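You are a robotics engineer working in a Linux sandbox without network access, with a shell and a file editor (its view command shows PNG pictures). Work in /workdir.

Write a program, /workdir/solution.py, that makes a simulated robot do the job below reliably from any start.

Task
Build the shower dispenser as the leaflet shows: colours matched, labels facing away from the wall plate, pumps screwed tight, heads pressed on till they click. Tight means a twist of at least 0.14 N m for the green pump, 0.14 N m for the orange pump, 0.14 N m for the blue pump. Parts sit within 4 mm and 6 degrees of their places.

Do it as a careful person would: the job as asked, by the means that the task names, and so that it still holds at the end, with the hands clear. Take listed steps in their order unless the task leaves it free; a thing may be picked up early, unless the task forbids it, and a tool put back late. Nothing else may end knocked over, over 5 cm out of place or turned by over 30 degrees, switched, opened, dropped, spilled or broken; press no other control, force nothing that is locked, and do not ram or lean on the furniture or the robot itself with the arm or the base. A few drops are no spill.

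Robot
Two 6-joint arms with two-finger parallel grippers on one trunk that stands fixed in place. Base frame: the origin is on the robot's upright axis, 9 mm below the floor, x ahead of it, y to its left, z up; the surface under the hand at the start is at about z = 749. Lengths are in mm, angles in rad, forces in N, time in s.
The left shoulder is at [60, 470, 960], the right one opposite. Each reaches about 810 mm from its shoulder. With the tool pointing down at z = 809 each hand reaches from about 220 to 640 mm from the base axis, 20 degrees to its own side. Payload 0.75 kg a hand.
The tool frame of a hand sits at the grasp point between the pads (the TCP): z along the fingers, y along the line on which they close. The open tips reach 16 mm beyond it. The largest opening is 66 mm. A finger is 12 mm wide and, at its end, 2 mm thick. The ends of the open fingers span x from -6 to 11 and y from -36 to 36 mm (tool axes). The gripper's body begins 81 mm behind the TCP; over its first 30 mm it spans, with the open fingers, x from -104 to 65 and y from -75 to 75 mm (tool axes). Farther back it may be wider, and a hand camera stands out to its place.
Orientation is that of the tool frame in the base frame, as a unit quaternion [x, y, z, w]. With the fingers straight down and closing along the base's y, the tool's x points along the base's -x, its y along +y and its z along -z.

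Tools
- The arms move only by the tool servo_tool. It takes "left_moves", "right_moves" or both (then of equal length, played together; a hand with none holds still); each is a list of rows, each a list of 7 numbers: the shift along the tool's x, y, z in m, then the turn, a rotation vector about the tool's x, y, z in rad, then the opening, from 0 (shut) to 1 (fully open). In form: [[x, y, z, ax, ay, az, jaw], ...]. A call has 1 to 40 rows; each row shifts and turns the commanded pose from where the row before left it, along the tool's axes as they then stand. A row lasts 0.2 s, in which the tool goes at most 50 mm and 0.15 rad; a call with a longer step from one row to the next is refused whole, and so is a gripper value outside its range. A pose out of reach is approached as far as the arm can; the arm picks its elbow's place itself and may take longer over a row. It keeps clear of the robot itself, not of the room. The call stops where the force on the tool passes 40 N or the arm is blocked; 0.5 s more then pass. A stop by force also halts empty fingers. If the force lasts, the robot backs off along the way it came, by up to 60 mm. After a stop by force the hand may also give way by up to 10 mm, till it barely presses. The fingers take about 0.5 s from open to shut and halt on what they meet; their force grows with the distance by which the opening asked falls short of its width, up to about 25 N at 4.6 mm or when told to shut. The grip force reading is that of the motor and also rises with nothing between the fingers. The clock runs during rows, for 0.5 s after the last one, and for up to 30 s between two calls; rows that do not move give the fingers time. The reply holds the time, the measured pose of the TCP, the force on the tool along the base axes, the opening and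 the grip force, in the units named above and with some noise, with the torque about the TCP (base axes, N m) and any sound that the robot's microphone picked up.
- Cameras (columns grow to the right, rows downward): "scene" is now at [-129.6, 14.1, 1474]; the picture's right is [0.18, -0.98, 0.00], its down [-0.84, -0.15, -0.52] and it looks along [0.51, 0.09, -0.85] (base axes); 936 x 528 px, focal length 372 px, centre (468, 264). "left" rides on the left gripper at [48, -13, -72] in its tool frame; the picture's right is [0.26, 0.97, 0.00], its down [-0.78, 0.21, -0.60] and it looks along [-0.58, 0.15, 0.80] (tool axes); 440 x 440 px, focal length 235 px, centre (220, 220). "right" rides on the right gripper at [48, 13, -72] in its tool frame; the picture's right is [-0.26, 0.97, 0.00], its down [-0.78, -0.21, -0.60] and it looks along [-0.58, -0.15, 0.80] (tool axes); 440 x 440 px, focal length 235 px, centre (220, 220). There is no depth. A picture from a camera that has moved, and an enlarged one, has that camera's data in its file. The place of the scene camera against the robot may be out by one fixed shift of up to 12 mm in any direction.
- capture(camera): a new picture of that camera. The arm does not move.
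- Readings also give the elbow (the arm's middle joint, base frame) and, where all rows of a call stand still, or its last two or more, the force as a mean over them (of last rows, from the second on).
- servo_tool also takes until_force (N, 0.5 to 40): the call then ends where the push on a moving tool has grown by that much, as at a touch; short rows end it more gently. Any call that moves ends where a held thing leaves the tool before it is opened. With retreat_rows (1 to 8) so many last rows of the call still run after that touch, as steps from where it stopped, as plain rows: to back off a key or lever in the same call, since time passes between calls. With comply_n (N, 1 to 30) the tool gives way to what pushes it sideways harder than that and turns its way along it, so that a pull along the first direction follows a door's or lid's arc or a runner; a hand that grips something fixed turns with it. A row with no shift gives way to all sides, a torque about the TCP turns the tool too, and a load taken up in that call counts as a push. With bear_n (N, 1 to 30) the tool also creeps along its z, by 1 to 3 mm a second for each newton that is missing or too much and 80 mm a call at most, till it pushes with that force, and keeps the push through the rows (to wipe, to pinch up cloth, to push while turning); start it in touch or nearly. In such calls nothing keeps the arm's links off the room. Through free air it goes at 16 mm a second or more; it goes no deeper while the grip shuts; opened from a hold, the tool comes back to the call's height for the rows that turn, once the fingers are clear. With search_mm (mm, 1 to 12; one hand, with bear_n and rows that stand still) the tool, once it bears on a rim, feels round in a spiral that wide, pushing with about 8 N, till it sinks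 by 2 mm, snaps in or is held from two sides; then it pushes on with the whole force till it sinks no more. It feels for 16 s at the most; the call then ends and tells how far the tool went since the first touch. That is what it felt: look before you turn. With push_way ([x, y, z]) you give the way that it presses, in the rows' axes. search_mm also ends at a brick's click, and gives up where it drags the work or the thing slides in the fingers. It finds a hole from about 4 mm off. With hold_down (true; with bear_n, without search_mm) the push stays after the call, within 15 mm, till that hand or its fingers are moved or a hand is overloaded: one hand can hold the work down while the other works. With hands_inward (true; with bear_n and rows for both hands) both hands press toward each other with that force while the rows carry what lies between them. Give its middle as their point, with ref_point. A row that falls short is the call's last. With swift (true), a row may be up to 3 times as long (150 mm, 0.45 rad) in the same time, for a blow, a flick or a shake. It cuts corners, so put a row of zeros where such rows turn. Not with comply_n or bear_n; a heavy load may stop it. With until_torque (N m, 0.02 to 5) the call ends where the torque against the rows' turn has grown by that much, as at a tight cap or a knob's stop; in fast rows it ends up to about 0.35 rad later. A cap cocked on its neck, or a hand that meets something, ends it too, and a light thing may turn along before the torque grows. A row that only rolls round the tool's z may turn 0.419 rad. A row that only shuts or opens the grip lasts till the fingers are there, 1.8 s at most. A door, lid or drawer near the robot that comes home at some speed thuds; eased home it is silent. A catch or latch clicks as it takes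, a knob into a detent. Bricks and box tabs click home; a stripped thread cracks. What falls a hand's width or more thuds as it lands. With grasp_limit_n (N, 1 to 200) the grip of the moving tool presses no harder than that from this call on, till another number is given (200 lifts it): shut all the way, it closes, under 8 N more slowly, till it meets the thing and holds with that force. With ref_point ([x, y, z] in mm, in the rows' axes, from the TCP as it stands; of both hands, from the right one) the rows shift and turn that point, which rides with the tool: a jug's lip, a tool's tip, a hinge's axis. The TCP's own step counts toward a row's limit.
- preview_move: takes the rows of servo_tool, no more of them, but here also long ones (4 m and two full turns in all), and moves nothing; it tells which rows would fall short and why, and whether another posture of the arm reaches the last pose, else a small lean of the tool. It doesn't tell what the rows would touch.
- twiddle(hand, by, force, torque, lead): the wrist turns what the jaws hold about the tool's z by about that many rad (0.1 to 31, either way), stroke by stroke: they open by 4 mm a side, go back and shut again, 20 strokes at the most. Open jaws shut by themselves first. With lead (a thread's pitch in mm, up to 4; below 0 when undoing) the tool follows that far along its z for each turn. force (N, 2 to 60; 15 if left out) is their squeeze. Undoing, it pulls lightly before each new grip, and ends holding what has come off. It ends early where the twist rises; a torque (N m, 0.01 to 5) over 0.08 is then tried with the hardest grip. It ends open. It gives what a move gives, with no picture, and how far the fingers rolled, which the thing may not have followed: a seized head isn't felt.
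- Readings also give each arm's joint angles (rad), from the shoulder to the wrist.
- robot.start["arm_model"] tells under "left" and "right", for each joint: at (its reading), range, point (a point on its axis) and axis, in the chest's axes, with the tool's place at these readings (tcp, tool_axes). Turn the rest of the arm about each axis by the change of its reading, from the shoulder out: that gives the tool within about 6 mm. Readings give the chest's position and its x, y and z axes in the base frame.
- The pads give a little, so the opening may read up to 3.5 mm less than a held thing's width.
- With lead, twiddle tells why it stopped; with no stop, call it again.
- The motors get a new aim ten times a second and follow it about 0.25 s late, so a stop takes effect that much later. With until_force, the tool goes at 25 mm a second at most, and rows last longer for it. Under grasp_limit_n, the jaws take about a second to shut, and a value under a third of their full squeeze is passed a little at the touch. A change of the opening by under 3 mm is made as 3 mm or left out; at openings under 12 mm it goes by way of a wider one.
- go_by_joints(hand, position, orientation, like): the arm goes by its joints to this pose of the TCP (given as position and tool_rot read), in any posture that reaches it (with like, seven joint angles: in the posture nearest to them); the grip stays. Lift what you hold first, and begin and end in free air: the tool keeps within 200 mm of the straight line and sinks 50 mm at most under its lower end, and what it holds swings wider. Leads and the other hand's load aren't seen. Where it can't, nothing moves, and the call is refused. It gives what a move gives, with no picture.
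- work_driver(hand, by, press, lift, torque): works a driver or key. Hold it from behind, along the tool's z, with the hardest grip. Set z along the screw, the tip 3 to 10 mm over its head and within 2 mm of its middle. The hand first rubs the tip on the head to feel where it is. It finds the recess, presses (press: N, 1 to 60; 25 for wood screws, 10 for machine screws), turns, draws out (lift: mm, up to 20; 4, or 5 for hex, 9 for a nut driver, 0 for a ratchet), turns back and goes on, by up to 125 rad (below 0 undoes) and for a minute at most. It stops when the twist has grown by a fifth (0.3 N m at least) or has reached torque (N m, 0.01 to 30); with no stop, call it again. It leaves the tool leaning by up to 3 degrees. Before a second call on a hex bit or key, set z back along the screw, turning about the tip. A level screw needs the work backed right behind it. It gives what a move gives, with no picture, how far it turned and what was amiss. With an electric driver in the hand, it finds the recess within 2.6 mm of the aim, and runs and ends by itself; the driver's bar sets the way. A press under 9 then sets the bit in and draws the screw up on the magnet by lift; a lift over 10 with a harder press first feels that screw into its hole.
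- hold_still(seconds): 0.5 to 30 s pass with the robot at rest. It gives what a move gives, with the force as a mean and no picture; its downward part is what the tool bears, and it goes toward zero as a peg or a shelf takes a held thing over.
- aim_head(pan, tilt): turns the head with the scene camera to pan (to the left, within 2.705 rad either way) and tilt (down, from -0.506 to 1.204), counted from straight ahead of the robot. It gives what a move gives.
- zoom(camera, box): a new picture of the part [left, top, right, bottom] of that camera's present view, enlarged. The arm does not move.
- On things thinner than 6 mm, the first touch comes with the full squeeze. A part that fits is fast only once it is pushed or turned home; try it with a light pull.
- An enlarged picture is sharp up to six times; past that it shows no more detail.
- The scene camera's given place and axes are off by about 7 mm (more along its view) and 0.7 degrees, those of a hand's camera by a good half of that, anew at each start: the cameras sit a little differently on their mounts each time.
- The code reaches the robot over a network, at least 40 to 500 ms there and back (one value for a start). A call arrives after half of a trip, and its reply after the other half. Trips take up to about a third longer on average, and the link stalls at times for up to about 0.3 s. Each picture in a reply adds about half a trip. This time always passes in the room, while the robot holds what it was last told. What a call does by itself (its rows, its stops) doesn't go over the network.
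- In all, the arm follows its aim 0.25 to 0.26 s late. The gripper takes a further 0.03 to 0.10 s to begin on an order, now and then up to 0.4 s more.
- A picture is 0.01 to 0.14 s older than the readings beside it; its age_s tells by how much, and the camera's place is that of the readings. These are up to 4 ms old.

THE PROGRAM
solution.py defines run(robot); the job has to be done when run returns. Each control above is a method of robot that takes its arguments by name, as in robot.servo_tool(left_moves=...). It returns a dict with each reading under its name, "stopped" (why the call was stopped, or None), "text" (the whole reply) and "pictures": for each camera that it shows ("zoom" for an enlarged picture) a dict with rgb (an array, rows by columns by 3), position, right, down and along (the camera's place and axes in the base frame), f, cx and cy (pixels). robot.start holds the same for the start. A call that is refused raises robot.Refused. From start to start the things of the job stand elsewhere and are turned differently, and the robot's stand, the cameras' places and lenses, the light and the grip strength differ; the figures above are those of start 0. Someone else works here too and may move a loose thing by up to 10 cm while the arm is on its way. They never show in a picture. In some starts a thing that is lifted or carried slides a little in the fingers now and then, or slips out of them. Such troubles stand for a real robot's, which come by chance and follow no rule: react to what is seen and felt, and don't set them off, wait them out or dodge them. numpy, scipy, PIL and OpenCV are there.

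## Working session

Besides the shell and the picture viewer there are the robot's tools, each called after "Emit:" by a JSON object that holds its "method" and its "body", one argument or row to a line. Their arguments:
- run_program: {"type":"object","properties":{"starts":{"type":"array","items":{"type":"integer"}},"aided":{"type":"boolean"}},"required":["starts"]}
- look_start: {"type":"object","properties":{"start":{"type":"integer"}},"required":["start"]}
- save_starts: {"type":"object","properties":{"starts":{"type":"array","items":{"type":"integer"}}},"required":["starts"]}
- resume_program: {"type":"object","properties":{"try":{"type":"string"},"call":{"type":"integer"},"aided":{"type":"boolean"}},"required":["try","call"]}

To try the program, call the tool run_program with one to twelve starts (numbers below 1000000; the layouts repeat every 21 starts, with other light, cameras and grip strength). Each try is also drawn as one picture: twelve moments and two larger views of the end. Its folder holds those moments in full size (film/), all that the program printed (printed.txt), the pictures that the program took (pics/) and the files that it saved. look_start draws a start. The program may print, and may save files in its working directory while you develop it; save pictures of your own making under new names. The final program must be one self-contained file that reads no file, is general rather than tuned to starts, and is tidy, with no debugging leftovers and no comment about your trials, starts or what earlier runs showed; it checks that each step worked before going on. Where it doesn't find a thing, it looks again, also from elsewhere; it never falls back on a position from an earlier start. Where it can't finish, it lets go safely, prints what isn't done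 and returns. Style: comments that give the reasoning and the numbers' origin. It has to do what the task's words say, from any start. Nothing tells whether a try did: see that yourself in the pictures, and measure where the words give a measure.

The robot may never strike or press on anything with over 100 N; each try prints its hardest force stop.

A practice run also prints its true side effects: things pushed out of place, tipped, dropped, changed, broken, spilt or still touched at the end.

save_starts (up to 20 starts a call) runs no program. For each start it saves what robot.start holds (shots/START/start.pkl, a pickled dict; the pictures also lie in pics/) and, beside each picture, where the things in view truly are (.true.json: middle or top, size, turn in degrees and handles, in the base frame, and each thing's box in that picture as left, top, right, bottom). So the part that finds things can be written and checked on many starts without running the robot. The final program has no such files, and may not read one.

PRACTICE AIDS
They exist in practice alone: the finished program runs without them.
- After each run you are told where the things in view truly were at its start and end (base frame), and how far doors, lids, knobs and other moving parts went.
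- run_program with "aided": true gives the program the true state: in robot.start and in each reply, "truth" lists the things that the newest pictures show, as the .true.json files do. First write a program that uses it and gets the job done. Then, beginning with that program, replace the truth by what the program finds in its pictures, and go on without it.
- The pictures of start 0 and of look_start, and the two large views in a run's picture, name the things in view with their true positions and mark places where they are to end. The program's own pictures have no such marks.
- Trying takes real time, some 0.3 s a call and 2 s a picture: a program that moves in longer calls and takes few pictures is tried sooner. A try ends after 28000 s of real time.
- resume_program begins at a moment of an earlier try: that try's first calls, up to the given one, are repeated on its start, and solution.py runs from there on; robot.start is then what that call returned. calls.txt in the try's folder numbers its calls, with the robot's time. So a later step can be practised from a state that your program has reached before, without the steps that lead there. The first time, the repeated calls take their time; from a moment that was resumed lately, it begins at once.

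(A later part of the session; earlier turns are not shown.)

```bash
cd /workdir && sed -n 1010,1480p solution.py
```

```text
    def known(self):
        return [part for part in self.parts.values() if part.known]

    def loose(self):
        return [part for part in self.known() if part.movable and part.holder is None]

    def on_plane(self, camera, rays, height=0.0):
        """Where rays of a camera meet the level plane at this height above the table."""
        T = camera.pose
        rays = rays @ T[:3, :3].T
        return T[:3, 3] + rays * (self.table.pose[2, 3] + height - T[2, 3]) / np.minimum(rays[:, 2:], -1e-3)

    def inside_rim(self, points):
        """How far inside the table's rim each point lies."""
        along = unit(np.roll(self.table_rim, -1, 0) - self.table_rim)
        offset = points[..., None, :2] - self.table_rim
        return (along[:, 0] * offset[..., 1] - along[:, 1] * offset[..., 0]).min(-1)

    def _in_work_area(self, points, half_width=450):
        x, y, _ = carry(inverse(self.front), points).T
        return (abs(x - 470) < 220) & (abs(y) < half_width)

    def _balance(self, camera, data):
        """The picture divided by the table's colour in it."""
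        rgb = data["rgb"].astype(np.float32)
        small = cv2.blur(rgb, (5, 5))[2::6, 2::6] + 1
        v, u = grid(np.arange(small.shape[0]), np.arange(small.shape[1])).T * 6 + 2
        points = self.on_plane(camera, np.c_[u - data["cx"], v - data["cy"], np.full(len(u), data["f"])])
        level = small.mean(2).ravel()
        tints = small.reshape(-1, 3) / level[:, None]
        # In the work area, most of what is pale is table; any floor that shows there is darker.
        likely = self._in_work_area(points) & (level > 60) & (np.ptp(tints, axis=1) < 0.6)
        if camera.tint is None and likely.sum() > 200:
            camera.tint = np.median(tints[likely & (level >= np.median(level[likely]))], 0)
        tint = self.scene.tint if camera.tint is None else camera.tint
        alike = (abs(tints - tint).max(1) < 0.025) & (level > 50)
        if (alike & likely).mean() > 0.15:
            tint = camera.tint = np.median(tints[alike & likely], 0)
        brightness = np.percentile(level[alike], 60) if alike.mean() > 0.03 else 140
        return rgb / (tint * brightness).astype(np.float32)

    def _zoom(self, camera, low, high):
        box = [int(v) for v in (*low, *high)]
        return self.robot.zoom(camera=camera.name, box=box)["pictures"]["zoom"]

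    def picture(self, camera, points=None):
        """A new picture, enlarged (five times at most) to frame these points of the map."""
        size = camera.size
        if points is not None:
            pixels = np.clip(camera.pixels(points), 0, camera.size)
            size = camera.size * np.clip(((np.ptp(pixels, axis=0) + 24) / camera.size).max(), 0.2, 1)
        if size[0] > 0.9 * camera.size[0]:
            data = self.robot.capture(camera=camera.name)["pictures"][camera.name]
        else:
            low = np.clip((pixels.min(0) + pixels.max(0) - size) / 2, 0, camera.size - size)
            data = self._zoom(camera, low, low + size)
        return Picture(self._balance(camera, data), data["f"], (data["cx"], data["cy"]),
                       camera.fingers(camera.opening) if camera.holder else None)

    def _find_rim(self, data):
        """Draws the table's rim round the large, bright patches of its colour, since an arm may cut it in two
        and the floor is darker. Returns the share of the work area that lies inside."""
        picture = Picture(self._balance(self.scene, data), data["f"], (data["cx"], data["cy"]))
        pixels = grid(np.arange(picture.size[1]), np.arange(picture.size[0]))[:, ::-1]
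        points = self.on_plane(self.scene, picture.rays(pixels))
        top = (picture.label == TABLE) & (abs(picture.signals[GREY]) < 0.05) & (picture.signals[BRIGHT] > -0.4)
        top &= (carry(inverse(self.front), points)[:, 0] < 800).reshape(top.shape)  # the wall behind looks alike
        top = cv2.morphologyEx(cv2.medianBlur(top.astype(np.uint8), 3), cv2.MORPH_OPEN, np.ones((5, 5), np.uint8))
        patch = cv2.connectedComponents(top)[1].ravel()
        sizes = np.bincount(patch[self._in_work_area(points, 700) & (picture.signals[BRIGHT].ravel() > -0.2)])[1:]
        table = points[np.isin(patch, 1 + np.flatnonzero(sizes > 0.1 * sizes.max())), :2]
        self.table_rim = cv2.approxPolyDP(cv2.convexHull(table.astype(np.float32)), 6, True)[:, 0].astype(float)
        return (self.inside_rim(points[self._in_work_area(points)]) > 0).mean()

    def aim_scene_camera(self):
        """Points the head at the table, once and for all. If the table does not lie straight ahead, the
        robot stands aslant, and the front is turned to face the table's middle."""
        for _ in range(4):
            x, y, _ = carry(self.front, (470, 0, 0))
            self.robot.aim_head(pan=float(np.arctan2(y, x + 200)), tilt=0.85)  # the neck is 200 mm behind the origin
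            data = self.robot.capture(camera="scene")["pictures"]["scene"]
            self.scene = self.scene or Camera(self.kalman, "scene", data, np.eye(4), [7, 7, 9, 0.01, 0.01, 0.01])
            self.scene.local, self.scene.tint = camera_pose(data), None
            if self._find_rim(data) > 0.65:
                break
            moments = cv2.moments(self.table_rim.astype(np.float32))
            towards = turn("z", np.arctan2(moments["m01"], moments["m10"]))
            self.front = towards @ shift((self.table_rim @ towards[:2, 0]).min() - TABLE_EDGE)

    def panorama(self):
        """The whole table from the scene camera, put together from six pictures enlarged three times."""
        camera, tile = self.scene, self.scene.size // 3
        corners = camera.pixels(carry(self.front, [(x, y, z) for x, z in ((190, 730), (800, 1020)) for y in (-680, 680)]))
        low, high = np.clip([corners.min(0), corners.max(0) - tile], 0, camera.size - tile)
        origin = np.floor(np.minimum(low, high))
        size = tuple(3 * int(v) for v in np.maximum(low, high) + tile - origin)
        centre = 3 * (camera.centre - origin)
        total = np.zeros((size[1], size[0], 4), np.float32)
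        for corner in grid(np.linspace(low[0], high[0], 3), np.linspace(low[1], high[1], 2)):
            data = self._zoom(camera, corner, corner + tile)
            # Weights that fade towards each tile's rim leave no seams to be taken for edges.
            fade = np.outer(*(np.minimum(np.arange(n) + 1, n - np.arange(n)) for n in data["rgb"].shape[:2]))
            layer = np.dstack([self._balance(camera, data) * fade[..., None], fade]).astype(np.float32)
            scale = 3 * camera.focal / data["f"]
            offset = centre - 0.5 - scale * (np.array([data["cx"], data["cy"]]) - 0.5)
            total += cv2.warpAffine(layer, np.c_[np.eye(2) * scale, offset], size)
        return Picture(total[..., :3] / np.maximum(total[..., 3:], 1e-3), 3 * camera.focal, centre)

    def _labels_at(self, panorama, poses, points):
        """What the scene camera shows at these points of a thing, for each of many poses. Batches save memory."""
        batches = np.array_split(inverse(self.scene.pose) @ poses, len(poses) // 1000 + 1)
        return np.vstack([panorama.label_at(panorama.pixels(carry_each(batch, points))) for batch in batches])

    def find_leaflet(self, panorama):
        """Stands the leaflet where the least table shows just inside its outline, and the most just outside."""
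        places = self.front @ level_poses(np.arange(560, 860, 7), np.arange(-500, 501, 14), np.arange(-0.5, 0.51, 0.05))
        feet = self.table.pose @ places @ turn("y", LEAFLET_LEAN)
        across, up = np.linspace(-200, 200, 21), (6, 20, 40, 60)

        def table_share(points):
            return (self._labels_at(panorama, feet, points) == TABLE).mean(1)

        merit = (table_share(grid([0], across, [-6])) + table_share(grid([0], (-222, 222), up))
                 - 4 * table_share(grid([0], across, up)))
        self.leaflet = inverse(self.scene.pose) @ feet[merit.argmax()]

    def _others(self, eye, *ignored):
        """The shapes and poses of all else that is known, in the frame of an eye."""
        items = self.fixtures() + [part.item for part in self.known() if part not in ignored]
        return [(shape, inverse(eye) @ T) for shape, T in items]

    def unhidden(self, eye, points, *ignored):
        """Which points have none of the known things between them and the eye."""
        distances = cast_scene(self._others(shift(*eye), *ignored), unit(points - eye))[0]
        return distances > np.linalg.norm(points - eye, axis=1) - 3

    def follow(self, camera, picture, part, stirs=(STILL, MOVED)):
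        """Fits a part near its place in the map, and takes a good fit in. Returns True if it is there,
        False if it clearly is not, and None if the picture cannot tell.

        stirs are ever wider doubts about how far it has moved; the map takes over the first that explains it.
        """
        guess, rows = relative(part, camera)
        if part.kind == "rack":
            return True
        if picture.focal < 0.55 * np.linalg.norm(carry(guess, part.anchor)):  # pixels a mm
            return None
        others, doubt, best, missing = self._others(camera.pose, part), self.kalman.doubt(rows), None, True
        for sigma in stirs:
            root = part.stirred(part.footing.pivot, sigma)
            fit = Fit(picture, part.shape, guess, doubt + root @ root.T, others)
            if part.in_hand:
                fit.quality /= UNSPOILT
            quality = fit.quality * (fit.surprise < 22)  # chance leaves 1 in 1000 above 22
            missing &= quality < 0.27 if fit.seen > 40 else sigma is not stirs[0]
            expected = sigma is stirs[0] and np.linalg.norm(fit.twist[:3]) < 8
            needed = FAIR_FIT if expected else max(GOOD_FIT, best[0].quality + 0.08 if best else 0)
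            if fit.seen > 40 and quality > needed:
                best = fit, sigma, root @ root.T
            if fit.seen <= 40 or (best and (sigma is STILL or fit.quality > 0.8)):
                break
        if best is None:
            return False if missing else None
        fit, sigma, stir = best
        share = max((0.17, 0.45, 1), key=lambda share: fit.evidence(doubt + share ** 2 * stir))
        self.kalman.loosen(part.footing, share * sigma)
        self.kalman.update(rows, fit.info, fit.pull)
        built_in = any(other.holder is part for other in self.known()) or part.footing is not part and stirs[0] is STILL
        if part.kind in ("plate", "bracket") and not built_in:
            self._slide_by_pitch(picture, part, fit)
        return True

    def _slide_by_pitch(self, picture, part, fit):
        """Holes and pockets repeat, so a part that was shoved by their pitch still fits fairly well where it was.
        The map slides it along if that explains more outline than chance would (0.3 of it), by most of an end's 54 mm."""
        def merit(x):
            slid = Fit(picture, part.shape, fit.pose @ shift(x), np.diag(0.4 * TOUCHED) ** 2, fit.others)
            return slid.seen * (slid.quality - 0.3) - 40 * (x != 0)

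        self.kalman.reframe(part, shift(max(STATION.values(), key=merit)))

    def _patches(self, camera, picture, part):
        """Boxes round the patches of the part's material, over the table, that no known thing explains."""
        mask = cv2.morphologyEx((picture.label == part.material).astype(np.uint8), cv2.MORPH_OPEN,
                                np.ones((3, 3), np.uint8))[::2, ::2].copy()
        v, u = np.nonzero(mask)
        rays = picture.rays(2.0 * np.c_[u, v])
        inside = np.maximum(*(self.inside_rim(self.on_plane(camera, rays, h)) for h in (0, part.anchor[2]))) > -40
        mask[v[~inside], u[~inside]] = 0
        v, u, rays = v[inside], u[inside], rays[inside]
        material = cast_scene(self._others(camera.pose, part), rays)[1]
        explained = np.zeros_like(mask)
        explained[v, u] = np.isin(material, (part.material, BLACK)) if part.material in COLOURS else material != TABLE
        mask[cv2.dilate(explained, np.ones((5, 5), np.uint8)) > 0] = 0
        mask = cv2.morphologyEx(mask, cv2.MORPH_CLOSE, np.ones((5, 5), np.uint8))
        _, _, stats, middles = cv2.connectedComponentsWithStats(mask)
        distance = np.linalg.norm(self.on_plane(camera, picture.rays(2 * middles)) - camera.pose[:3, 3], axis=1)
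        area = stats[:, cv2.CC_STAT_AREA] * (2 * distance / picture.focal) ** 2
        # A patch under a tenth of the part's usual area is too little to tell what it is.
        least = 40 if part.kind in ("collar", "pump", "head") else 500
        order = [k for k in np.argsort(-area) if k > 0 and area[k] > least][:8]
        return [(2.0 * stats[k, :2], 2.0 * (stats[k, :2] + stats[k, 2:4])) for k in order]

    def clues(self, camera, picture, part):
        """The places on the table at which the part's material shows unexplained."""
        middles = np.reshape([(low + high) / 2 for low, high in self._patches(camera, picture, part)], (-1, 2))
        return self.on_plane(camera, picture.rays(middles), 12)

    def _guesses(self, camera, picture, part, rests):
        """For each patch, way of resting and heading: the best place of the part's outline, and its score."""
        view, guesses = inverse(camera.pose), []
        headings = {"collar": 24 if len(rests) > 1 else 1, "head": 24, "bottle": 24}.get(part.kind, 72)
        for patch, (low, high) in enumerate(self._patches(camera, picture, part)):
            middle = (low + high)[None] / 2
            spot = self.on_plane(camera, picture.rays(middle), rests[0][2, 3])
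            scale = picture.focal / carry(view, spot)[0, 2]
            if scale < 0.7:  # with fewer pixels a mm, the small parts of one colour look alike
                continue
            tolerance = (4 if part.shape.reach > 100 else 2.5) * scale
            half = np.minimum(0.35 * (high - low), 100 * scale) + 0.3 * min(part.shape.reach, 60) * scale
            shifts = grid(*(np.arange(-h, h, max(tolerance, h / 14)) for h in half))
            margin = 2 * part.shape.reach * scale
            field = EdgeField(picture, low - margin, high + margin, tolerance)
            for rest, angle in itertools.product(rests, full_circle(headings)):
                lying = self.table.pose @ turn("z", angle) @ rest
                anchor, height = carry(lying, part.anchor), carry(rest, part.anchor)[2]

                def placed(pixel):
                    return shift(*self.on_plane(camera, picture.rays(pixel), height)[0] - anchor) @ lying

                outline = Outline(picture, part.shape, view @ placed(middle))
                if len(outline) >= 10:
                    scores = field.score(outline, shifts[:, None]) / (outline.trust.sum() + 5)
                    guesses.append((scores.max(), patch, rest, placed(middle + shifts[scores.argmax()])))
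        return sorted(guesses, key=lambda guess: -guess[0])

    def find(self, camera, picture, part, rests):
        """Searches the whole picture for a part that lies in one of these ways, and enters it in the map."""
        view, others, tried, best = inverse(camera.pose), self._others(camera.pose, part), [], None
        table_rows = relative(self.table, camera)[1]
        for _, patch, rest, T in self._guesses(camera, picture, part, rests):
            same_patch = [old for old_patch, old in tried if old_patch == patch]
            if len(same_patch) >= 4 or any(np.linalg.norm(to_twist(inverse(T) @ old)[3:]) < 0.4 for old in same_patch):
                continue
            tried.append((patch, T))
            camera_doubt = self.kalman.doubt(adjoint(inverse(T) @ self.table.pose) @ table_rows)
            for sigma in {"pump": [PROPPED], "rack": [FLAT]}.get(part.kind, [FLAT, PROPPED]):
                doubt = spread(T, np.minimum(sigma, [3, 3, 3, 0.15, 0.15, 4 / part.shape.reach]))
                # Along the line of sight only the part's size tells where it is.
                sight = np.r_[unit(inverse(view @ T)[:3, 3]), 0, 0, 0]
                doubt += np.outer(sight, sight) * (camera_doubt[:3, :3].trace() + sigma[2] ** 2)
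                doubt[3:, 3:] += camera_doubt[3:, 3:]
                fit = Fit(picture, part.shape, view @ T, part.without_spin(doubt), others)
                merit = fit.quality * fit.seen / (fit.seen + 15) - (0.1 if sigma is PROPPED else 0)
                if fit.quality > GOOD_FIT and fit.seen > 50 and (best is None or merit > best[0]):
                    best = merit, fit, rest, sigma
                if not 0.2 < fit.quality < 0.75:
                    break
            if len(tried) >= 7:
                break
        if best is None:
            return False
        _, fit, rest, sigma = best
        part.known = True
        self.kalman.reset(part, None, camera.pose @ fit.pose, [50, 50, 50, 0.5, 0.5, 0.5])
        trust = 0.02 if part.kind == "rack" else 0.5  # the rack's model is only good enough to keep clear of it
        self.kalman.update(relative(part, camera)[1], trust * fit.info, trust * (fit.pull - fit.info @ fit.twist))
        self.lay(part, rest, sigma)
        return True

    def find_swung(self, camera, picture, part):
        """Searches for a held part swung far round the line on which the fingers close, and enters it in the map."""
        view, pivot, others = inverse(camera.pose), part.pivot, self._others(camera.pose, part)
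        root, swings = part.stirred(pivot, SLIPPED), (-1.3, -0.9, -0.5, 0.5, 0.9, 1.3)
        guesses = [view @ pivot @ turn("y", swing) @ inverse(pivot) @ part.pose for swing in swings]
        fit = max((Fit(picture, part.shape, guess, root @ root.T, others) for guess in guesses),
                  key=lambda fit: fit.quality * (fit.seen > 100))
        if fit.seen <= 100 or fit.quality < UNSPOILT * GOOD_FIT or lean(inverse(view @ part.pose) @ fit.pose) < 0.3:
            return False
        self.kalman.reset(part, part.holder, camera.local @ fit.pose, [2, 2, 2, 0.05, 0.05, 0.05])
        return True

    def find_stack(self, panorama, stack):
        """Slides and turns a stack of parts over the table to where the picture best shows their colours."""
        footing, slides = stack[0].footing, np.arange(-120, 121, 8)
        poses, merit = footing.pose @ level_poses(slides, slides, np.arange(-0.9, 0.91, 0.09)), 0
        for part in stack:
            points = carry(inverse(footing.pose) @ part.pose, DICE.choice(part.shape.skin, int(part.shape.reach)))
            labels = self._labels_at(panorama, poses, points)
            merit += (labels == part.material).sum(1) - (labels == TABLE).sum(1)
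        footing.local = poses[merit.argmax()]
        self.kalman.loosen(footing, MOVED)

    def lay(self, part, rest, sigma):
        """Tells the map that the part rests on the table in this way."""
        T = inverse(self.table.pose) @ part.pose
        wanted = turn("z", heading(T @ inverse(rest))) @ rest
        wanted[:2, 3] = T[:2, 3]
        self.kalman.pin(part, self.table, wanted, sigma)


# ---------------------------------------------------------------------------------------------
# Moving an arm
# ---------------------------------------------------------------------------------------------

# A joint stops short of its aim by its friction, and sags under the arm's weight. These figures (rad,
# and rad per N m of weight_torques) were fitted to the readings of moves in free air.
FRICTION = np.array([2.0, 3.9, 3.0, 2.5, 2.8, 2.3]) / 1000
LOAD_FRICTION = np.array([0, 1.45, 1.0, 0, 0, 0]) / 1000
SAG = np.array([0, 2.75, 2.0, 10, 7, 0]) / 1000
STIFFNESS = np.array([43, 265, 227, 10, 37, 10])  # N m per rad
ROW_SHIFT, ROW_TURN, MOST_ROWS = 49.0, 0.147, 40  # just within servo_tool's limits
FAST, SLOW, CREEP = 44.0, 14.0, 6.0               # mm per row
EMPTY = 1.2                                       # the thinnest thing to be gripped, the wall plate, reads 3 mm


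class Setback(Exception):
    """A step went wrong in a way that a fresh look and another try may mend."""


def spaced(side, waypoints, pace):
    """Joint angles along straight lines between waypoints, pace mm of tool travel apart, easing in and out."""
    rows = [0.0]
    for a, b in zip(waypoints, waypoints[1:]):
        middle = (a + b) / 2
        rate = to_twist(inverse(chain(side, middle)[2]) @ chain(side, middle + (b - a) / 100)[2]) * 100
        turning = max(np.linalg.norm(rate[3:]), abs(b - a).max())
        rows.append(rows[-1] + 1e-6 + max(np.linalg.norm(rate[:3]), 320 * turning) / pace)
    count = int(rows[-1] + 2)
    steps = np.minimum(np.minimum(np.arange(count), np.arange(count)[::-1]) + 1, 3)
    marks = np.cumsum(steps) / steps.sum() * rows[-1]
    return np.array([np.interp(marks, rows, column) for column in np.array(waypoints).T]).T


class Arm:
    """Turns wanted joint readings into servo_tool rows, and keeps the arm's model up to date."""

    def __init__(self, robot, kalman, name):
        self.robot, self.name, self.side = robot, name, 1 if name == "right" else -1
        self.reply, self.jaw = robot.start, FULL_OPENING
        self.held = self.taken_at = None  # the part in the fingers, and the tool's pose when it was lifted
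        self.wary = False  # whether it has run into something that the map did not show
        self.model = ArmModel(kalman, self.side, self._angles())
        self.way, self.aim = np.zeros(6), self.q  # which way each joint last turned, and what it was told
        data = robot.capture(camera=name)["pictures"][name]
        mount = inverse(chain(self.side, self.q)[2]) @ camera_pose(data)
        self.camera = Camera(kalman, name, data, mount, [2.5, 2.5, 3.5, 0.006, 0.006, 0.006], self.model)

    @property
    def q(self):
        return self.model.q

    @property
    def opening(self):
        return self.reply[self.name + "_opening"]

    @property
    def twist(self):
        """The torque (N m) that the hand exerts clockwise about its fingers."""
        return -chain(self.side, self.q)[2][:3, 2] @ self.reply[self.name + "_wrist_torque"]

    def _angles(self):
        """The joint readings, which are rounded to 1 mrad, sharpened by the finer reading of the position."""
        q = np.delete(self.reply[self.name + "_joint angles"], 2)
        points, axes, tool = chain(self.side, q)
        miss = self.reply[self.name + "_position"] - tool[:3, 3]
        return q + 0.7 * np.linalg.pinv(np.cross(axes, tool[:3, 3] - points).T) @ miss

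    def _aim_for(self, q, push=0.0):
        """What to tell the joints so that they come to q, there pushing down with this force."""
        torques = weight_torques(self.side, q)
        points, axes, tool = chain(self.side, q)
        pushing = -push * np.cross(axes, tool[:3, 3] - points)[:, 2] / 1000
        way = np.clip(pushing / 0.5, -1, 1) if push else self.way
        return q + way * (FRICTION + LOAD_FRICTION * abs(torques - pushing)) - SAG * torques + pushing / STIFFNESS

    def take_reply(self, reply, touching=False):
        """Takes in the readings. Rows are steps from an aim that cannot be read; in free air the readings tell it."""
        self.reply = reply
        self.model.moved_to(self._angles())
        self.camera.opening = self.opening
        if reply["stopped"]:
            self.aim = self.q
        elif not touching:
            self.aim = self._aim_for(self.q)

    def _send(self, rows, **options):
        try:
            return self.robot.servo_tool(**{self.name + "_moves": rows}, **options)
        except self.robot.Refused as refusal:
            self.take_reply(self.robot.hold_still(seconds=0.5))
            raise Setback(f"the {self.name} arm refused a move: {refusal}") from refusal

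    def play(self, path, touching=False, pushes=0.0, **options):
        """Runs through these joint angles, a row each. Returns why the robot stopped, if it did."""
        rows, last = [], self.q
        for q, push in zip(path, np.broadcast_to(pushes, len(path))):
            moved = abs(q - last) > 5e-4
            self.way, last = np.where(moved, np.sign(q - last), self.way), np.where(moved, q, last)
            aim = self._aim_for(q, push)
            step = to_twist(inverse(chain(self.side, self.aim)[2]) @ chain(self.side, aim)[2])
            count = int(max(np.linalg.norm(step[:3]) / ROW_SHIFT, np.linalg.norm(step[3:]) / ROW_TURN)) + 1
            tools = [chain(self.side, between)[2] for between in np.linspace(self.aim, aim, count + 1)]
            for a, b in zip(tools, tools[1:]):
                step = to_twist(inverse(a) @ b)
                rows.append(np.r_[step[:3] / 1000, step[3:], self.jaw / FULL_OPENING].tolist())
            self.aim = aim
        for first in range(0, len(rows), MOST_ROWS):
            reply = self._send(rows[first:first + MOST_ROWS], **options)
            if reply["stopped"]:
                break
        self.take_reply(reply, touching)
        return reply["stopped"]

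    def move(self, waypoints, pace, touching=False):
        """Goes through these joint angles; any stop on the way is a setback."""
        if stopped := self.play(spaced(self.side, [self.q, *waypoints], pace), touching):
            self.wary = True
            raise Setback(f"the {self.name} arm was stopped: {stopped}")
        if self.held and self.opening < EMPTY:
            raise Setback(f"the {self.held.name} has left the fingers")

    def hurry(self, waypoints):
        """Moves as fast as the stop on force allows, which takes the joints' drag for a push on the tool,
        the more so with the elbow stretched or the heavy bracket in hand. That stop comes late, so a wary
        arm goes slowly."""
        bend = min(q[2] for q in [self.q, *waypoints])
        heavy = self.held and self.held.kind == "bracket"
        self.move(waypoints, np.interp(bend, (0.5, 1.3), (SLOW, SLOW if self.wary else FAST)) * (0.5 if heavy else 1))

    def line_to(self, tool):
        """Waypoints, 15 mm apart, on the straight line to a true pose of the tool."""
        start = self.model.pose
        twist = to_twist(inverse(start) @ tool)
        shares = np.linspace(0, 1, int(np.linalg.norm(twist[:3]) / 15) + 2)[1:]
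        return [limited(self.model.solve(start @ from_twist(share * twist))) for share in shares]

    def nearest(self, tool, point, wrist_only=False):
        """Joint angles that bring a point of the tool, and less exactly its attitude, to a pose close by.

        A big joint that turns back lands a millimetre off, so small corrections are left to the wrist.
        The change is bounded, since the linear reckoning fails with the elbow stretched.
        """
        now, rows = self.model.locate()
        weigh = np.diag([1, 1, 0.4, 60, 60, 80]) @ adjoint(shift(*-carry(now, point)) @ now)
        effect, miss = weigh @ rows[:, self.model.slot][:, ArmModel.OFFSET], weigh @ to_twist(inverse(now) @ tool)
        options = []
        for used in itertools.product((0, not wrist_only), repeat=3):
            change = np.linalg.lstsq(effect * (*used, 1, 1, 1), miss, rcond=1e-4)[0]
            change = limited(self.q + change / max(abs(change).max() / 0.2, 1)) - self.q
            doubt = (change * self.way < -5e-4) * (0.6, 1.2, 1.2, 0.2, 0.2, 0)
            options.append((np.linalg.norm(np.r_[effect @ change - miss, doubt]), self.q + change))
        return min(options, key=by_cost)[1]

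    def stir(self, q, radius):
        """Swings the fingertips twice round a small circle with the wrist, while the arm aims at q."""
        angles = np.arange(15) * np.pi / 3
        swing = radius / HAND * np.interp(angles, angles[[0, 2, -2, -1]], (0.3, 1, 1, 0))
        path = np.tile(q, (len(angles), 1))
        path[:, 3:5] += np.c_[swing * np.cos(angles) / max(np.sin(q[4]), 0.4), swing * np.sin(angles)]
        if stopped := self.play(path, touching=True):
            raise Setback(f"the {self.name} arm was stopped: {stopped}")

    def set_jaw(self, opening):
        self.jaw = min(opening, FULL_OPENING)
        self.take_reply(self._send([[0] * 6 + [self.jaw / FULL_OPENING]] * 2), touching=True)

    def balls(self, q):
        """Balls in the map that cover the hand, its load and the forearm at these angles."""
        points, tool = self.model.true_chain(q)
```

```bash
cd /workdir && sed -n 1480,1950p solution.py
```

```text
        points, tool = self.model.true_chain(q)
        balls = hand_balls(self.opening if self.held else max(self.opening, self.jaw))
        if self.held:
            skin = carry(self.held.local, self.held.shape.skin)
            balls = np.vstack([balls, np.c_[skin, np.zeros(len(skin))]])
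        forearm = np.c_[np.linspace(points[3], points[2], 7), np.full(7, 42)]
        return np.vstack([np.c_[carry(tool, balls[:, :3]), balls[:, 3]], forearm])


# ---------------------------------------------------------------------------------------------
# Keeping clear
# ---------------------------------------------------------------------------------------------

ROOMY = 30.0     # a clearance beyond which more makes no difference
TALLEST = 180.0  # the finished dispenser, and a little


def clearance(items, centres, radii):
    """The least gap, up to ROOMY, between each set of balls (the last axis) and the (shape, pose) items."""
    flat, radii = centres.reshape(-1, 3), np.broadcast_to(radii, centres.shape[:-1]).ravel()
    gaps, low, high = np.full(len(flat), ROOMY), flat.min(0, initial=FAR), flat.max(0, initial=-FAR)
    for shape, T in items:
        middle = carry(T, shape.middle)
        if np.linalg.norm(np.clip(middle, low, high) - middle) < shape.reach + radii.max(initial=0) + ROOMY:
            local = carry(inverse(T), flat)
            outside = abs(local - shape.middle) - (shape.corners[-1] - shape.middle)
            near = np.flatnonzero(np.maximum(np.maximum(outside[:, 0], outside[:, 1]), outside[:, 2]) - radii < gaps)
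            gaps[near] = np.minimum(gaps[near], shape.distance(local[near]) - radii[near])
    return gaps.reshape(centres.shape[:-1]).min(-1)


def raised(q, angle):
    """The posture with the arm swung up about the shoulder, and the hand pointing about as before."""
    return limited(q + angle * np.array([0, -1, 0, 0, np.cos(q[3]), 0]))


class Room:
    """What the arms have to keep clear of: table, deck, leaflet, the things in the map, and each other."""

    def __init__(self, sight, arms):
        self.sight, self.arms = sight, arms
        self.reserved = []  # pairs of a part and a block that is kept free for it

    def items(self, *ignored):
        return self.sight.fixtures() + [part.item for part in self.sight.known() if not (part.in_hand or part in ignored)]

    def gaps(self, arm, path):
        """The arm's clearance at each of these joint angles."""
        balls = np.array([arm.balls(q) for q in path])
        centres, radii = balls[..., :3], balls[..., 3]
        gaps = np.minimum(clearance(self.items(), centres, radii),
                          (centres[..., 2] - radii).min(1) - self.sight.table.pose[2, 3])
        other = next(other for other in self.arms if other is not arm)
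        for *centre, radius in other.balls(other.q):
            if radius > 20:
                gaps = np.minimum(gaps, (np.linalg.norm(centres - centre, axis=2) - radii).min(1) - radius - 15)
        return gaps

    def _squeeze(self, arm, waypoints):
        """How tight a way is: 0 with 25 mm of room all along, and 1 with 5 mm.

        Close to either end no more room can be asked for than there is at that end.
        """
        gaps = self.gaps(arm, [waypoints[0], *spaced(arm.side, waypoints, 20)])
        ends, steps = np.minimum(gaps, 0.6 * gaps)[[0, -1]], 2.0 * np.arange(len(gaps))
        wanted = np.minimum(np.minimum(ends[0] + steps, ends[1] + steps[::-1]), 25)
        return ((wanted - gaps) / (0.7 * np.maximum(wanted, 0) + 2.5)).max()

    def _easiest(self, arm, ways):
        """The first of these ways that has room, or else the least tight; and how tight it is."""
        best = np.inf, None
        for way in ways:
            best = min(best, (self._squeeze(arm, way), way), key=by_cost)
            if best[0] < 0.1:
                break
        return best

    def _out_from_under(self, arm, q):
        """A posture straight above this one, or level with it, from which the arm is free to swing up."""
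        tool = arm.model.true_chain(q)[1]
        tools = [shift(far * np.cos(a), far * np.sin(a)) @ tool for far, a in grid((45, 90, 140), full_circle(8))]
        tools = [shift(z=110) @ tool] + [T for T in tools if not (arm.held and haul(arm, arm.held, T).any())]
        aside = [limited(arm.model.solve(T)) for T in tools]
        return self._easiest(arm, ([q, via, raised(via, 0.45)] for via in [q, *aside]))[1][1]

    def route(self, arm, goal):
        """Waypoints to the goal: an arch that keeps clear, with a step aside at its ends if need be.

        A load goes low, so that it cannot fall far. On a long way an empty hand goes above all that
        can stand on the table, since any of it may have been moved.
        """
        def position(q):
            return arm.model.true_chain(q)[1][:3, 3] - self.sight.table.pose[:3, 3]

        def arches(a, b):
            ways = [[arm.q, a, raised(a, up), raised(b, down), b, goal]
                    for up, down in sorted(itertools.product((0, 0.12, 0.27, 0.45, 0.7), repeat=2), key=sum)]
            if not arm.held and np.linalg.norm(position(a) - position(b)) > 100:
                ways.sort(key=lambda way: sum(position(q)[2] < TALLEST for q in way[2:4]))
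            return ways

        best = self._easiest(arm, arches(arm.q, goal))
        if best[0] > 0.4:
            ends = [self._out_from_under(arm, q) for q in (arm.q, goal)]
            best = min(best, self._easiest(arm, arches(*ends)), key=by_cost)
        if best[0] > 1.2:
            raise Setback(f"the {arm.name} arm has no clear way")
        return best[1][1:]


# ---------------------------------------------------------------------------------------------
# Choosing arm and grasp, and places to set a part down where one grasp cannot do it all
# ---------------------------------------------------------------------------------------------

SPARE_OPENING = 13.0  # beyond a part's width, to take it and to let it go
LIFT = 20.0           # straight up from the table
HEAVY_REACH = 565.0   # with the hand farther out than this, the shoulder is too weak to lift the bracket
# Costs only rank the choices: setting a part down on its way, and clearing another out of the hand's way.
RELAY_COST, CLEARING_COST = 4.0, 9.0


class Grasp:
    """The tool's pose in a part's frame, the width between the fingers there, and how much it is disliked."""

    def __init__(self, tool, width, cost):
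        self.tool, self.width, self.cost = tool, width, cost
        self.opening = min(width + SPARE_OPENING, FULL_OPENING)


def pinches(frame, width, depth, tilts, cost=0.0, floor=-FAR):
    """Grasps that close along a frame's y axis, tilted (in degrees) about that axis from straight down.

    The tips reach up to depth beyond the frame's origin, but their corners stay above the floor.
    """
    grasps = []
    for tilt, flip in itertools.product(np.radians(tilts), (0, np.pi)):
        deepest = (frame[2, 3] - floor - 6 * abs(np.sin(tilt))) / max(np.cos(tilt), 0.1)
        tool = frame @ turn("y", np.pi + tilt) @ turn("z", flip) @ shift(-TIP_SIDE, 0, min(depth, deepest) - TIP_REACH)
        grasps.append(Grasp(tool, width, cost))
    return grasps


@functools.lru_cache(maxsize=None)
def grasps_for(part):
    kind, across, leaning = part.kind, turn("z", np.pi / 2), np.arange(-60, 61, 10)
    if kind == "bottle":
        # It is taken just below its shoulder. One that has fallen over may be in reach only by its neck or its foot.
        by_body = [pinches(shift(z=height) @ axis, width, depth, tilts, cost + (width - 46) / 12)
                   for height, depth, tilts, cost in ((101, 17, range(-90, 91, 15), 0), (35, 12, range(100, 261, 20), 6))
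                   for axis, width in ((np.eye(4), 46), (across, 52))]
        by_neck = [pinches(shift(z=133) @ turn("z", a), 24, 11, (-85, -65, -45, 45, 65, 85), 5, SHOULDER + 3)
                   for a in full_circle(16)[:8]]
        return sum(by_body + by_neck, [])
    if kind == "bracket":
        # It is taken by its wall plate, or by the two walls between neighbouring pockets.
        by_pockets = [pinches(shift(x, 5, 26) @ across, 21, 8, (-20, -30, -45), 2) for x in (-37.5, 37.5)]
        by_wall = [pinches(shift(x, 30.5, 54), 3, 16, np.arange(-70, 71, 10), abs(x) / 15, LIP + 3) for x in (-45, 0, 45)]
        return sum(by_pockets + by_wall, [])
    if kind == "plate":
        # It is taken by its long edges, or, with no room beside it, through two neighbouring holes.
        by_holes = [pinches(shift(x, 0, PLATE_TOP) @ across, 48, 7, (-30, -15, 0, 15, 30), 4) for x in (-37.5, 37.5)]
        return sum(by_holes + [pinches(shift(x, 0, 9), 54, 9, leaning, abs(x) / 12, 2) for x in (-25, 0, 25)], [])
    if kind == "collar":
        return pinches(shift(z=5), 37, 4, leaning, 0, 1.2)
    if kind == "pump":
        # It is taken across its cap, or, with no room on one side, by the cap's edge from top to bottom.
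        by_sides = [pinches(shift(z=10.5), 34, depth, np.arange(-130, 131, 10), cost) for depth, cost in ((10, 0), (4, 3))]
        grasps = sum(by_sides, pinches(shift(z=CAP_TOP / 2) @ turn("x", np.pi / 2), CAP_TOP, -9, (60, 120), 4))
        for grasp in grasps:
            grasp.cost += 3 * (grasp.tool[2, 0] < -0.4)  # the end of a tube on the camera's own side is out of its view
        # One whose cap has got under the rack is pulled out by its tube.
        return sum((pinches(shift(z=z), 4.4, 3, np.arange(50, 131, 15), 8 - z / 15) for z in (-42, -62, -82, -98)), grasps)
    # A head is taken beside its spout; the more the fingers lean over that, the less askew they can be.
    grasps = sum((pinches(shift(z=10) @ across @ turn("z", a), 22, 8, leaning[leaning >= 85 * abs(a) - 60], 2 * abs(a), 2.5)
                  for a in (0, -0.23, 0.23, -0.55, 0.55)), [])
    # At the very end of the reach the fingertips just nip its back, as flat as the hand's camera lets them.
    grasps += sum((pinches(shift(z=13) @ across @ turn("z", a), 22, 0, [53], 8) for a in np.linspace(-0.8, 0.8, 7)), [])
    # One that has fallen over is taken from the spout's tip to its back, which rights it from its side,
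    # or else by its two faces or above its spout, to be laid on its side.
    for rests, middle, axis, width, depth, floor in ((part.rests[:3], (0, -11.5, 14.5), np.eye(4), 44, 8, 1.5),
                                                     (part.rests[1:3], (0, 0, HEAD_TOP / 2), across, HEAD_TOP, 8, 3),
                                                     (part.rests[3:], (0, 0, 0), np.eye(4), 22, 5, 7.5)):
        for rest in rests:
            lying = pinches(shift(*carry(rest, middle)[:2], floor + 9) @ axis, width, depth, leaning, floor=floor)
            grasps += [Grasp(inverse(rest) @ grasp.tool, width, 5) for grasp in lying]
    return grasps


def equivalents(part, T):
    """Poses at which the part looks just as it does at T; a lying round part's y axis stays about level."""
    if not part.round:
        return np.array([T @ turn("z", a) for a in full_circle(2 if part.kind == "plate" else 1)])
    row, spins = 0, full_circle(24)
    if abs(T[2, 2]) < 0.9:
        row, spins = 2, spins[abs(np.sin(spins)) < 0.6]
    return np.array([T @ turn("z", np.arctan2(T[row, 1], T[row, 0]) + a) for a in spins])


def backed_off(tools, distance):
    """The tool's pose drawn back half along its fingers and half upwards."""
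    moved = tools.copy()
    moved[..., :3, 3] += distance * unit(np.array([0, 0, 1]) - tools[..., :3, 2])
    return moved


def approach_balls(tools, opening):
    """Centres and radii of the balls that cover the hand at these poses and on its last way there."""
    balls = hand_balls(opening)
    centres = [carry_each(backed_off(tools, distance), balls) for distance in (0, 20, 45)]
    return np.concatenate(centres, -2), np.tile(balls[:, 3], 3)


def strain(q):
    """A cost that grows near the ends of the joints' ranges, with a rolled forearm, which sags, and with
    a stretched arm, which lands less exactly."""
    margin = np.maximum(np.minimum(q - JOINT_LOW, JOINT_HIGH - q), 0)
    return ((1.5 * np.exp(-margin / 0.12) + 6 * np.exp(-margin / 0.02)).sum(-1)
            + 0.3 * abs(q[..., 3]) + 4 * np.exp(-margin[..., 2] / 0.2))


def haul(arm, part, tools):
    """The way that a part has to be dragged towards the shoulder before it can be lifted."""
    inward = (arm.model.shoulder[:3, 3] - tools[..., :3, 3] + 100 * tools[..., :3, 2]) * (1, 1, 0)
    excess = np.linalg.norm(inward, axis=-1, keepdims=True) - HEAVY_REACH
    return unit(inward) * np.maximum(excess, 0) * (part.kind == "bracket")


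def reach_costs(arm, part, tools, travel, dragging=False):
    """Cost of holding the part with the tool at these poses and straight above them; infinite out of reach."""
    stages, way = np.array([tools] * 3), haul(arm, part, tools)
    stages[..., :3, 3] += [share * (way + (0, 0, travel + 10)) for share in (0, 0.5, 1)]
    q, drag = arm.model.solve(stages), np.linalg.norm(way, axis=-1)
    possible = within_range(q).all(0) & (abs(np.diff(q, axis=0)).max((0, -1)) < 0.25 + travel / 400 + drag / 150)
    costs = strain(q).max(0) + 2 * (1 + tools[..., 2, 2]) + np.sqrt(drag) / 2
    return np.where(possible & (dragging | (drag == 0)), costs, np.inf)


class Place:
    """A pose for a part on some base, the height from which it goes straight down there, a dislike,
    and the place to which it is then slid, if any."""

    def __init__(self, base, local, travel=LIFT, cost=0.0, then=None):
        self.base, self.local, self.travel, self.cost, self.then = base, local, travel, cost, then

    @property
    def pose(self):
        return self.base.pose @ self.local


class Planner:
    """The cheapest way of one part to its goal, as a chain of grasps with stops on the table between them.

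    A part that is only to be put aside makes at least one stop. What is now at its goal does not count
    then, and a way on from the stop is liked but not needed.
    """

    def __init__(self, room, part, goal, grasps, aside=False):
        self.room, self.part, self.goal, self.grasps, self.aside = room, part, goal, grasps, aside
        self.tools = np.array([grasp.tool for grasp in grasps])
        self.dislike = np.array([grasp.cost for grasp in grasps])
        self.openings = np.array([grasp.opening for grasp in grasps])
        self.items, self.table = room.items(part), room.sight.table
        self.spot_items = self.items + [block for owner, block in room.reserved if owner is not part]

    def _off_table(self, tools):
        """Which of these poses (any x grasps) keep the hand out of the table."""
        balls = np.array([hand_balls(opening) for opening in self.openings])
        heights = np.einsum("...gj,gnj->...gn", tools[..., 2, :3], balls[..., :3]) + tools[..., 2, 3:]
        return (heights - balls[..., 3]).min(-1) > self.table.pose[2, 3] - 1.5

    def costs(self, place, items):
        """Cost for each arm, equivalent pose and grasp of having the hand at this place, among these items."""
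        tools = equivalents(self.part, place.pose)[:, None] @ self.tools
        costs = np.array([reach_costs(arm, self.part, tools, place.travel, place.base is self.part)
                          for arm in self.room.arms])
        costs[:, ~self._off_table(tools)] = np.inf
        for opening in np.unique(self.openings):
            chosen = np.isfinite(costs).any(0) & (self.openings == opening)
            gap = clearance(items, *approach_balls(tools[chosen], opening))
            costs[:, chosen] += np.interp(gap, (-2.5, 0, 3, 10), (15, 3, 1, 0), left=np.inf)
        return np.maximum(costs, self.costs(place.then, items)) if place.then else costs

    def least_cost(self, place, items):
        return (self.costs(place, items) + self.dislike).min()

    def spots(self, rest):
        """Free places on the table for the part lying in this way; those with more room are liked better."""
        part = self.part
        headings = full_circle({"collar": 1, "bracket": 24}.get(part.kind, 12))
        poses = self.room.sight.front @ level_poses(np.arange(270, 600, 40), np.arange(-440, 441, 55), headings) @ rest
        skin = carry_each(self.table.pose @ poses, part.shape.skin[::max(1, len(part.shape.skin) // 60)])
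        gaps = np.minimum(clearance(self.spot_items, skin, 15) + 15, self.room.sight.inside_rim(skin).min(1) - 40)
        return [Place(self.table, T, cost=4 * np.exp(-(gap - 15) / 10)) for T, gap in zip(poses, gaps) if gap > 15]

    def _rough_costs(self, spots):
        """Costs (spots x arms x grasps) by reach alone, for spots that differ only in position and heading."""
        tools = np.array([equivalents(self.part, spot.pose) for spot in spots])[:, :, None]
        spin, grasp = np.nonzero(self._off_table(tools[0] @ self.tools))
        costs = np.full((len(spots), 2, tools.shape[1], len(self.grasps)), np.inf)
        for first, (number, arm) in itertools.product(range(0, len(spots), 200), enumerate(self.room.arms)):
            some = slice(first, first + 200)
            costs[some, number, spin, grasp] = reach_costs(arm, self.part, tools[some, spin, 0] @ self.tools[grasp], LIFT)
        return costs.min(2)

    def cheapest(self, first_costs):
        """Given the costs (arms x grasps) of getting hold of the part: the arm's number, the grasp's
        number, and the place to take it next."""
        goal_costs = (np.minimum(self.costs(self.goal, []), 2 * CLEARING_COST) if self.aside
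                      else self.costs(self.goal, self.items)).min(1)
        places, total = [self.goal], (first_costs + self.dislike + goal_costs)[None]
        if self.aside or not total.min() < first_costs.min() + goal_costs.min() + RELAY_COST:
            spots, costs = [], []
            for rest in self.part.rests:
                if more := self.spots(rest):
                    spots, costs = spots + more, [*costs, *self._rough_costs(more)]
                    places = [self.goal, *spots]
                    total = self._with_stops(first_costs, goal_costs, spots, np.array(costs))
                    if np.isfinite(total.min()):
                        break
        if not np.isfinite(total.min()):
            raise Setback(f"no grasp takes the {self.part.name} to its place")
        place, arm, grasp = np.unravel_index(total.argmin(), total.shape)
        return arm, grasp, places[place]

    def _with_stops(self, first_costs, goal_costs, spots, costs):
        """The whole cost by way of the goal and each spot, with up to three stops. The slow test for things
        in the way is made only for the spots on the best chain, until that chain no longer changes."""
        fees, tested = np.array([spot.cost + RELAY_COST for spot in spots]), set()
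        while True:
            levels = [np.concatenate([goal_costs[None], np.full(costs.shape, np.inf)])]
            for _ in range(3):
                from_spot = fees + (costs + self.dislike + levels[0].min(0)).min((1, 2))
                levels.insert(0, np.concatenate([goal_costs[None], costs + from_spot[:, None, None]]))
            if self.aside:
                levels[0][0] = np.inf
            holding, chain_of_spots = first_costs, set()
            for onward in levels:
                spot = (holding + self.dislike + onward).min((1, 2)).argmin() - 1
                if spot < 0:
                    break
                holding = costs[spot]
                chain_of_spots.add(spot)
            if chain_of_spots <= tested:
                return first_costs + self.dislike + levels[0]
            for spot in chain_of_spots - tested:
                costs[spot] = self.costs(spots[spot], self.spot_items).min(1)
            tested |= chain_of_spots


# ---------------------------------------------------------------------------------------------
# Finding the parts and keeping track of them
# ---------------------------------------------------------------------------------------------

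def facing(arm, waist, radius, height, tilt=0.0, swing=0.0, roll=0.0):
    """Joint angles with the tool at a radius from the shoulder, tilted outwards from straight down."""
    tool = (shift(60, -470 * arm.side, height) @ turn("z", arm.side * waist) @ shift(x=radius)
            @ turn("z", arm.side * swing) @ turn("y", np.pi - tilt) @ turn("z", arm.side * roll))
    return joints_for(arm.side, tool)


class Scout:
    """Takes the cameras to where they are needed. Only one arm is out over the table at a time."""

    def __init__(self, robot):
        self.kalman = Filter()
        self.sight = Sight(robot, self.kalman)
        self.parts, self.table = self.sight.parts, self.sight.table
        self.bracket, self.plate = self.parts["bracket", METAL], self.parts["plate", METAL]
        self.arms = [Arm(robot, self.kalman, name) for name in ("left", "right")]
        self.room = Room(self.sight, self.arms)
        self.lost = set()  # parts that are not where the map has them

    def park(self, arm):
        """Takes the arm out to its own side, clear of the work and of the scene camera's view."""
        parked = facing(arm, -0.62, 295, 1060)
        if abs(arm.q - parked)[:3].max() > 0.1:
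            arm.hurry(self.room.route(arm, parked))

    def travel(self, arm, q):
        for other in self.arms:
            if other is not arm:
                self.park(other)
        arm.hurry(self.room.route(arm, limited(q)))

    def look(self, arm, touched=(), close_on=None, parts=None):
        """Brings the map up to date with a picture from the hand. Returns it, and the verdict on each part."""
        picture = self.sight.picture(arm.camera, close_on)
        verdicts = {}
        for part in sorted(parts or self.sight.known(), key=lambda part: part in touched):
            stirs = (GRIPPED, SLIPPED) if part.in_hand else (TOUCHED if part in touched else STILL, MOVED)
            verdicts[part] = self.sight.follow(arm.camera, picture, part, stirs)
        return picture, verdicts

    def survey(self):
        """Looks the whole table over with the scene camera, for parts that are new or have moved."""
        for arm in self.arms:
            self.park(arm)
        sight, missed = self.sight, {part: part.pose for part in self.lost}
        if sight.scene is None:
            sight.aim_scene_camera()
        picture = sight.panorama()
        sight.find_leaflet(picture)
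        verdicts = {part: part.known and sight.follow(sight.scene, picture, part) for part in self.parts.values()}
        stack = [part for part in sight.known() if part.footing is self.bracket]
        if len(stack) > 1 and np.mean([verdicts[part] is True for part in stack]) < 0.4:
            sight.find_stack(picture, stack)
            verdicts.update({part: sight.follow(sight.scene, picture, part) for part in stack})
        # A part that is half hidden is found once the thing in front of it is in the map.
        for part in 2 * list(self.parts.values()):
            rests = part.rests if part in self.lost else part.rests[:1]
            if not verdicts[part] and part.holder is None and sight.find(sight.scene, picture, part, rests):
                verdicts[part] = True
        self.lost |= {part for part in sight.loose() if verdicts[part] is False}
        # A part that seems to be just where it was missed still has to be seen from close by.
        self.lost -= {part for part, T in missed.items() if verdicts[part] and np.linalg.norm((part.pose - T)[:3, 3]) > 8}
        sight.find_leaflet(picture)  # again, now that the parts have told the table's height
        return picture

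    def calibrate(self, arm):
        """Looks at the table in five unlike postures, which sorts out the errors of the arm and its camera."""
        height = self.table.pose[2, 3] + 215
        for waist, radius, tilt, swing, roll in ((0.2, 340, 0, 0, -0.3), (0.95, 430, 0.25, -0.9, 1.3),
                                                 (0.7, 520, 0, 0, 2.6), (0.6, 590, 0.55, 0.8, -0.4),
                                                 (0.15, 470, 0.1, 0, -1.9)):
            self.travel(arm, facing(arm, waist, radius, height, tilt, swing, roll))
            picture, verdicts = self.look(arm)
            for part in self.parts.values():
                if verdicts.get(part, False) is False:
                    self.sight.find(arm.camera, picture, part, part.rests[:1])

    def view(self, points, distance, shunned=()):
        """Takes a hand to where its camera sees most of these points, away from the shunned eyes. Returns the arm."""
        middle, options = points.mean(0), []
        attitudes = np.array([turn("z", a) @ turn("y", np.pi - tilt) @ turn("z", roll)
                              for a, tilt, roll in grid(full_circle(12), (0.1, 0.45, 0.8), full_circle(8))])
        for arm, farther in itertools.product(self.arms, (0, 60, 130)):
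            # The middle is to show above the fingertips, a quarter of the way down the picture.
            tools, ahead = attitudes.copy(), carry(arm.camera.local, (distance + farther) * unit(np.array([0, -0.35, 1])))
            tools[:, :3, 3] = middle - tools[:, :3, :3] @ ahead
            q = arm.model.solve(tools)
            costs = strain(q) + 0.5 * np.linalg.norm((q - arm.q) * (2, 1, 1, 1, 1, 0.6), axis=1) + farther / 25
            options += [(costs[k], arm, tools[k]) for k in np.flatnonzero(within_range(q))]
        balls, items, best = hand_balls(FULL_OPENING), self.room.items(), (np.inf, None, None)
        for cost, arm, tool in sorted(options, key=by_cost):
            eye, centres = tool @ arm.camera.local, carry(tool, balls[:, :3])
            cost += sum(6 * np.exp(-np.linalg.norm(eye[:3, 3] - old) / (0.5 * distance)) for old in shunned)
            if (cost < best[0] and (centres[:, 2] - balls[:, 3]).min() > self.table.pose[2, 3] + 25
                    and clearance(items, centres, balls[:, 3]) > 25):
                seen = arm.camera.framed(carry(inverse(eye), points)) & self.sight.unhidden(eye[:3, 3], points)
                best = min(best, (cost + 10 * (1 - seen.mean()), arm, tool), key=by_cost)
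        _, arm, tool = best
        if arm is None:
            raise Setback("no hand can get a view")
        arm.jaw = FULL_OPENING
        self.travel(arm, arm.model.solve(tool))
        return arm

    def search(self, part):
        """Looks for a part that is not in the map or is lost: with the scene camera, and then from close by,
        first where its colour shows unexplained, where it was last, and where that camera cannot see."""
        sight = self.sight
        camera, picture = sight.scene, self.survey()
        points = carry(self.table.pose @ sight.front, grid(np.r_[185:230:15, 230:740:30], np.arange(-660, 661, 30), [12]))
        # The deck hides 60 mm of the table from the scene camera, and no hand gets behind the leaflet.
        points = points[(sight.inside_rim(points + (60, 0, 0)) > 0)
                        & (clearance(self.room.items(part), points[:, None], 0) > 0)
                        & (clearance(sight.fixtures(), points[:, None] + (0, 0, 90), 0) > 0)]
        apart = np.linalg.norm(points[:, None] - points, axis=2)
        odds, unseen, eyes = np.where(sight.unhidden(camera.pose[:3, 3], points, part), 0.1, 1), np.ones(len(points)), []
        odds += part.known * np.exp(-np.linalg.norm((points - part.pose[:3, 3])[:, :2], axis=1) / 80)
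        while (part in self.lost or not part.known) and len(eyes) < 16:
```

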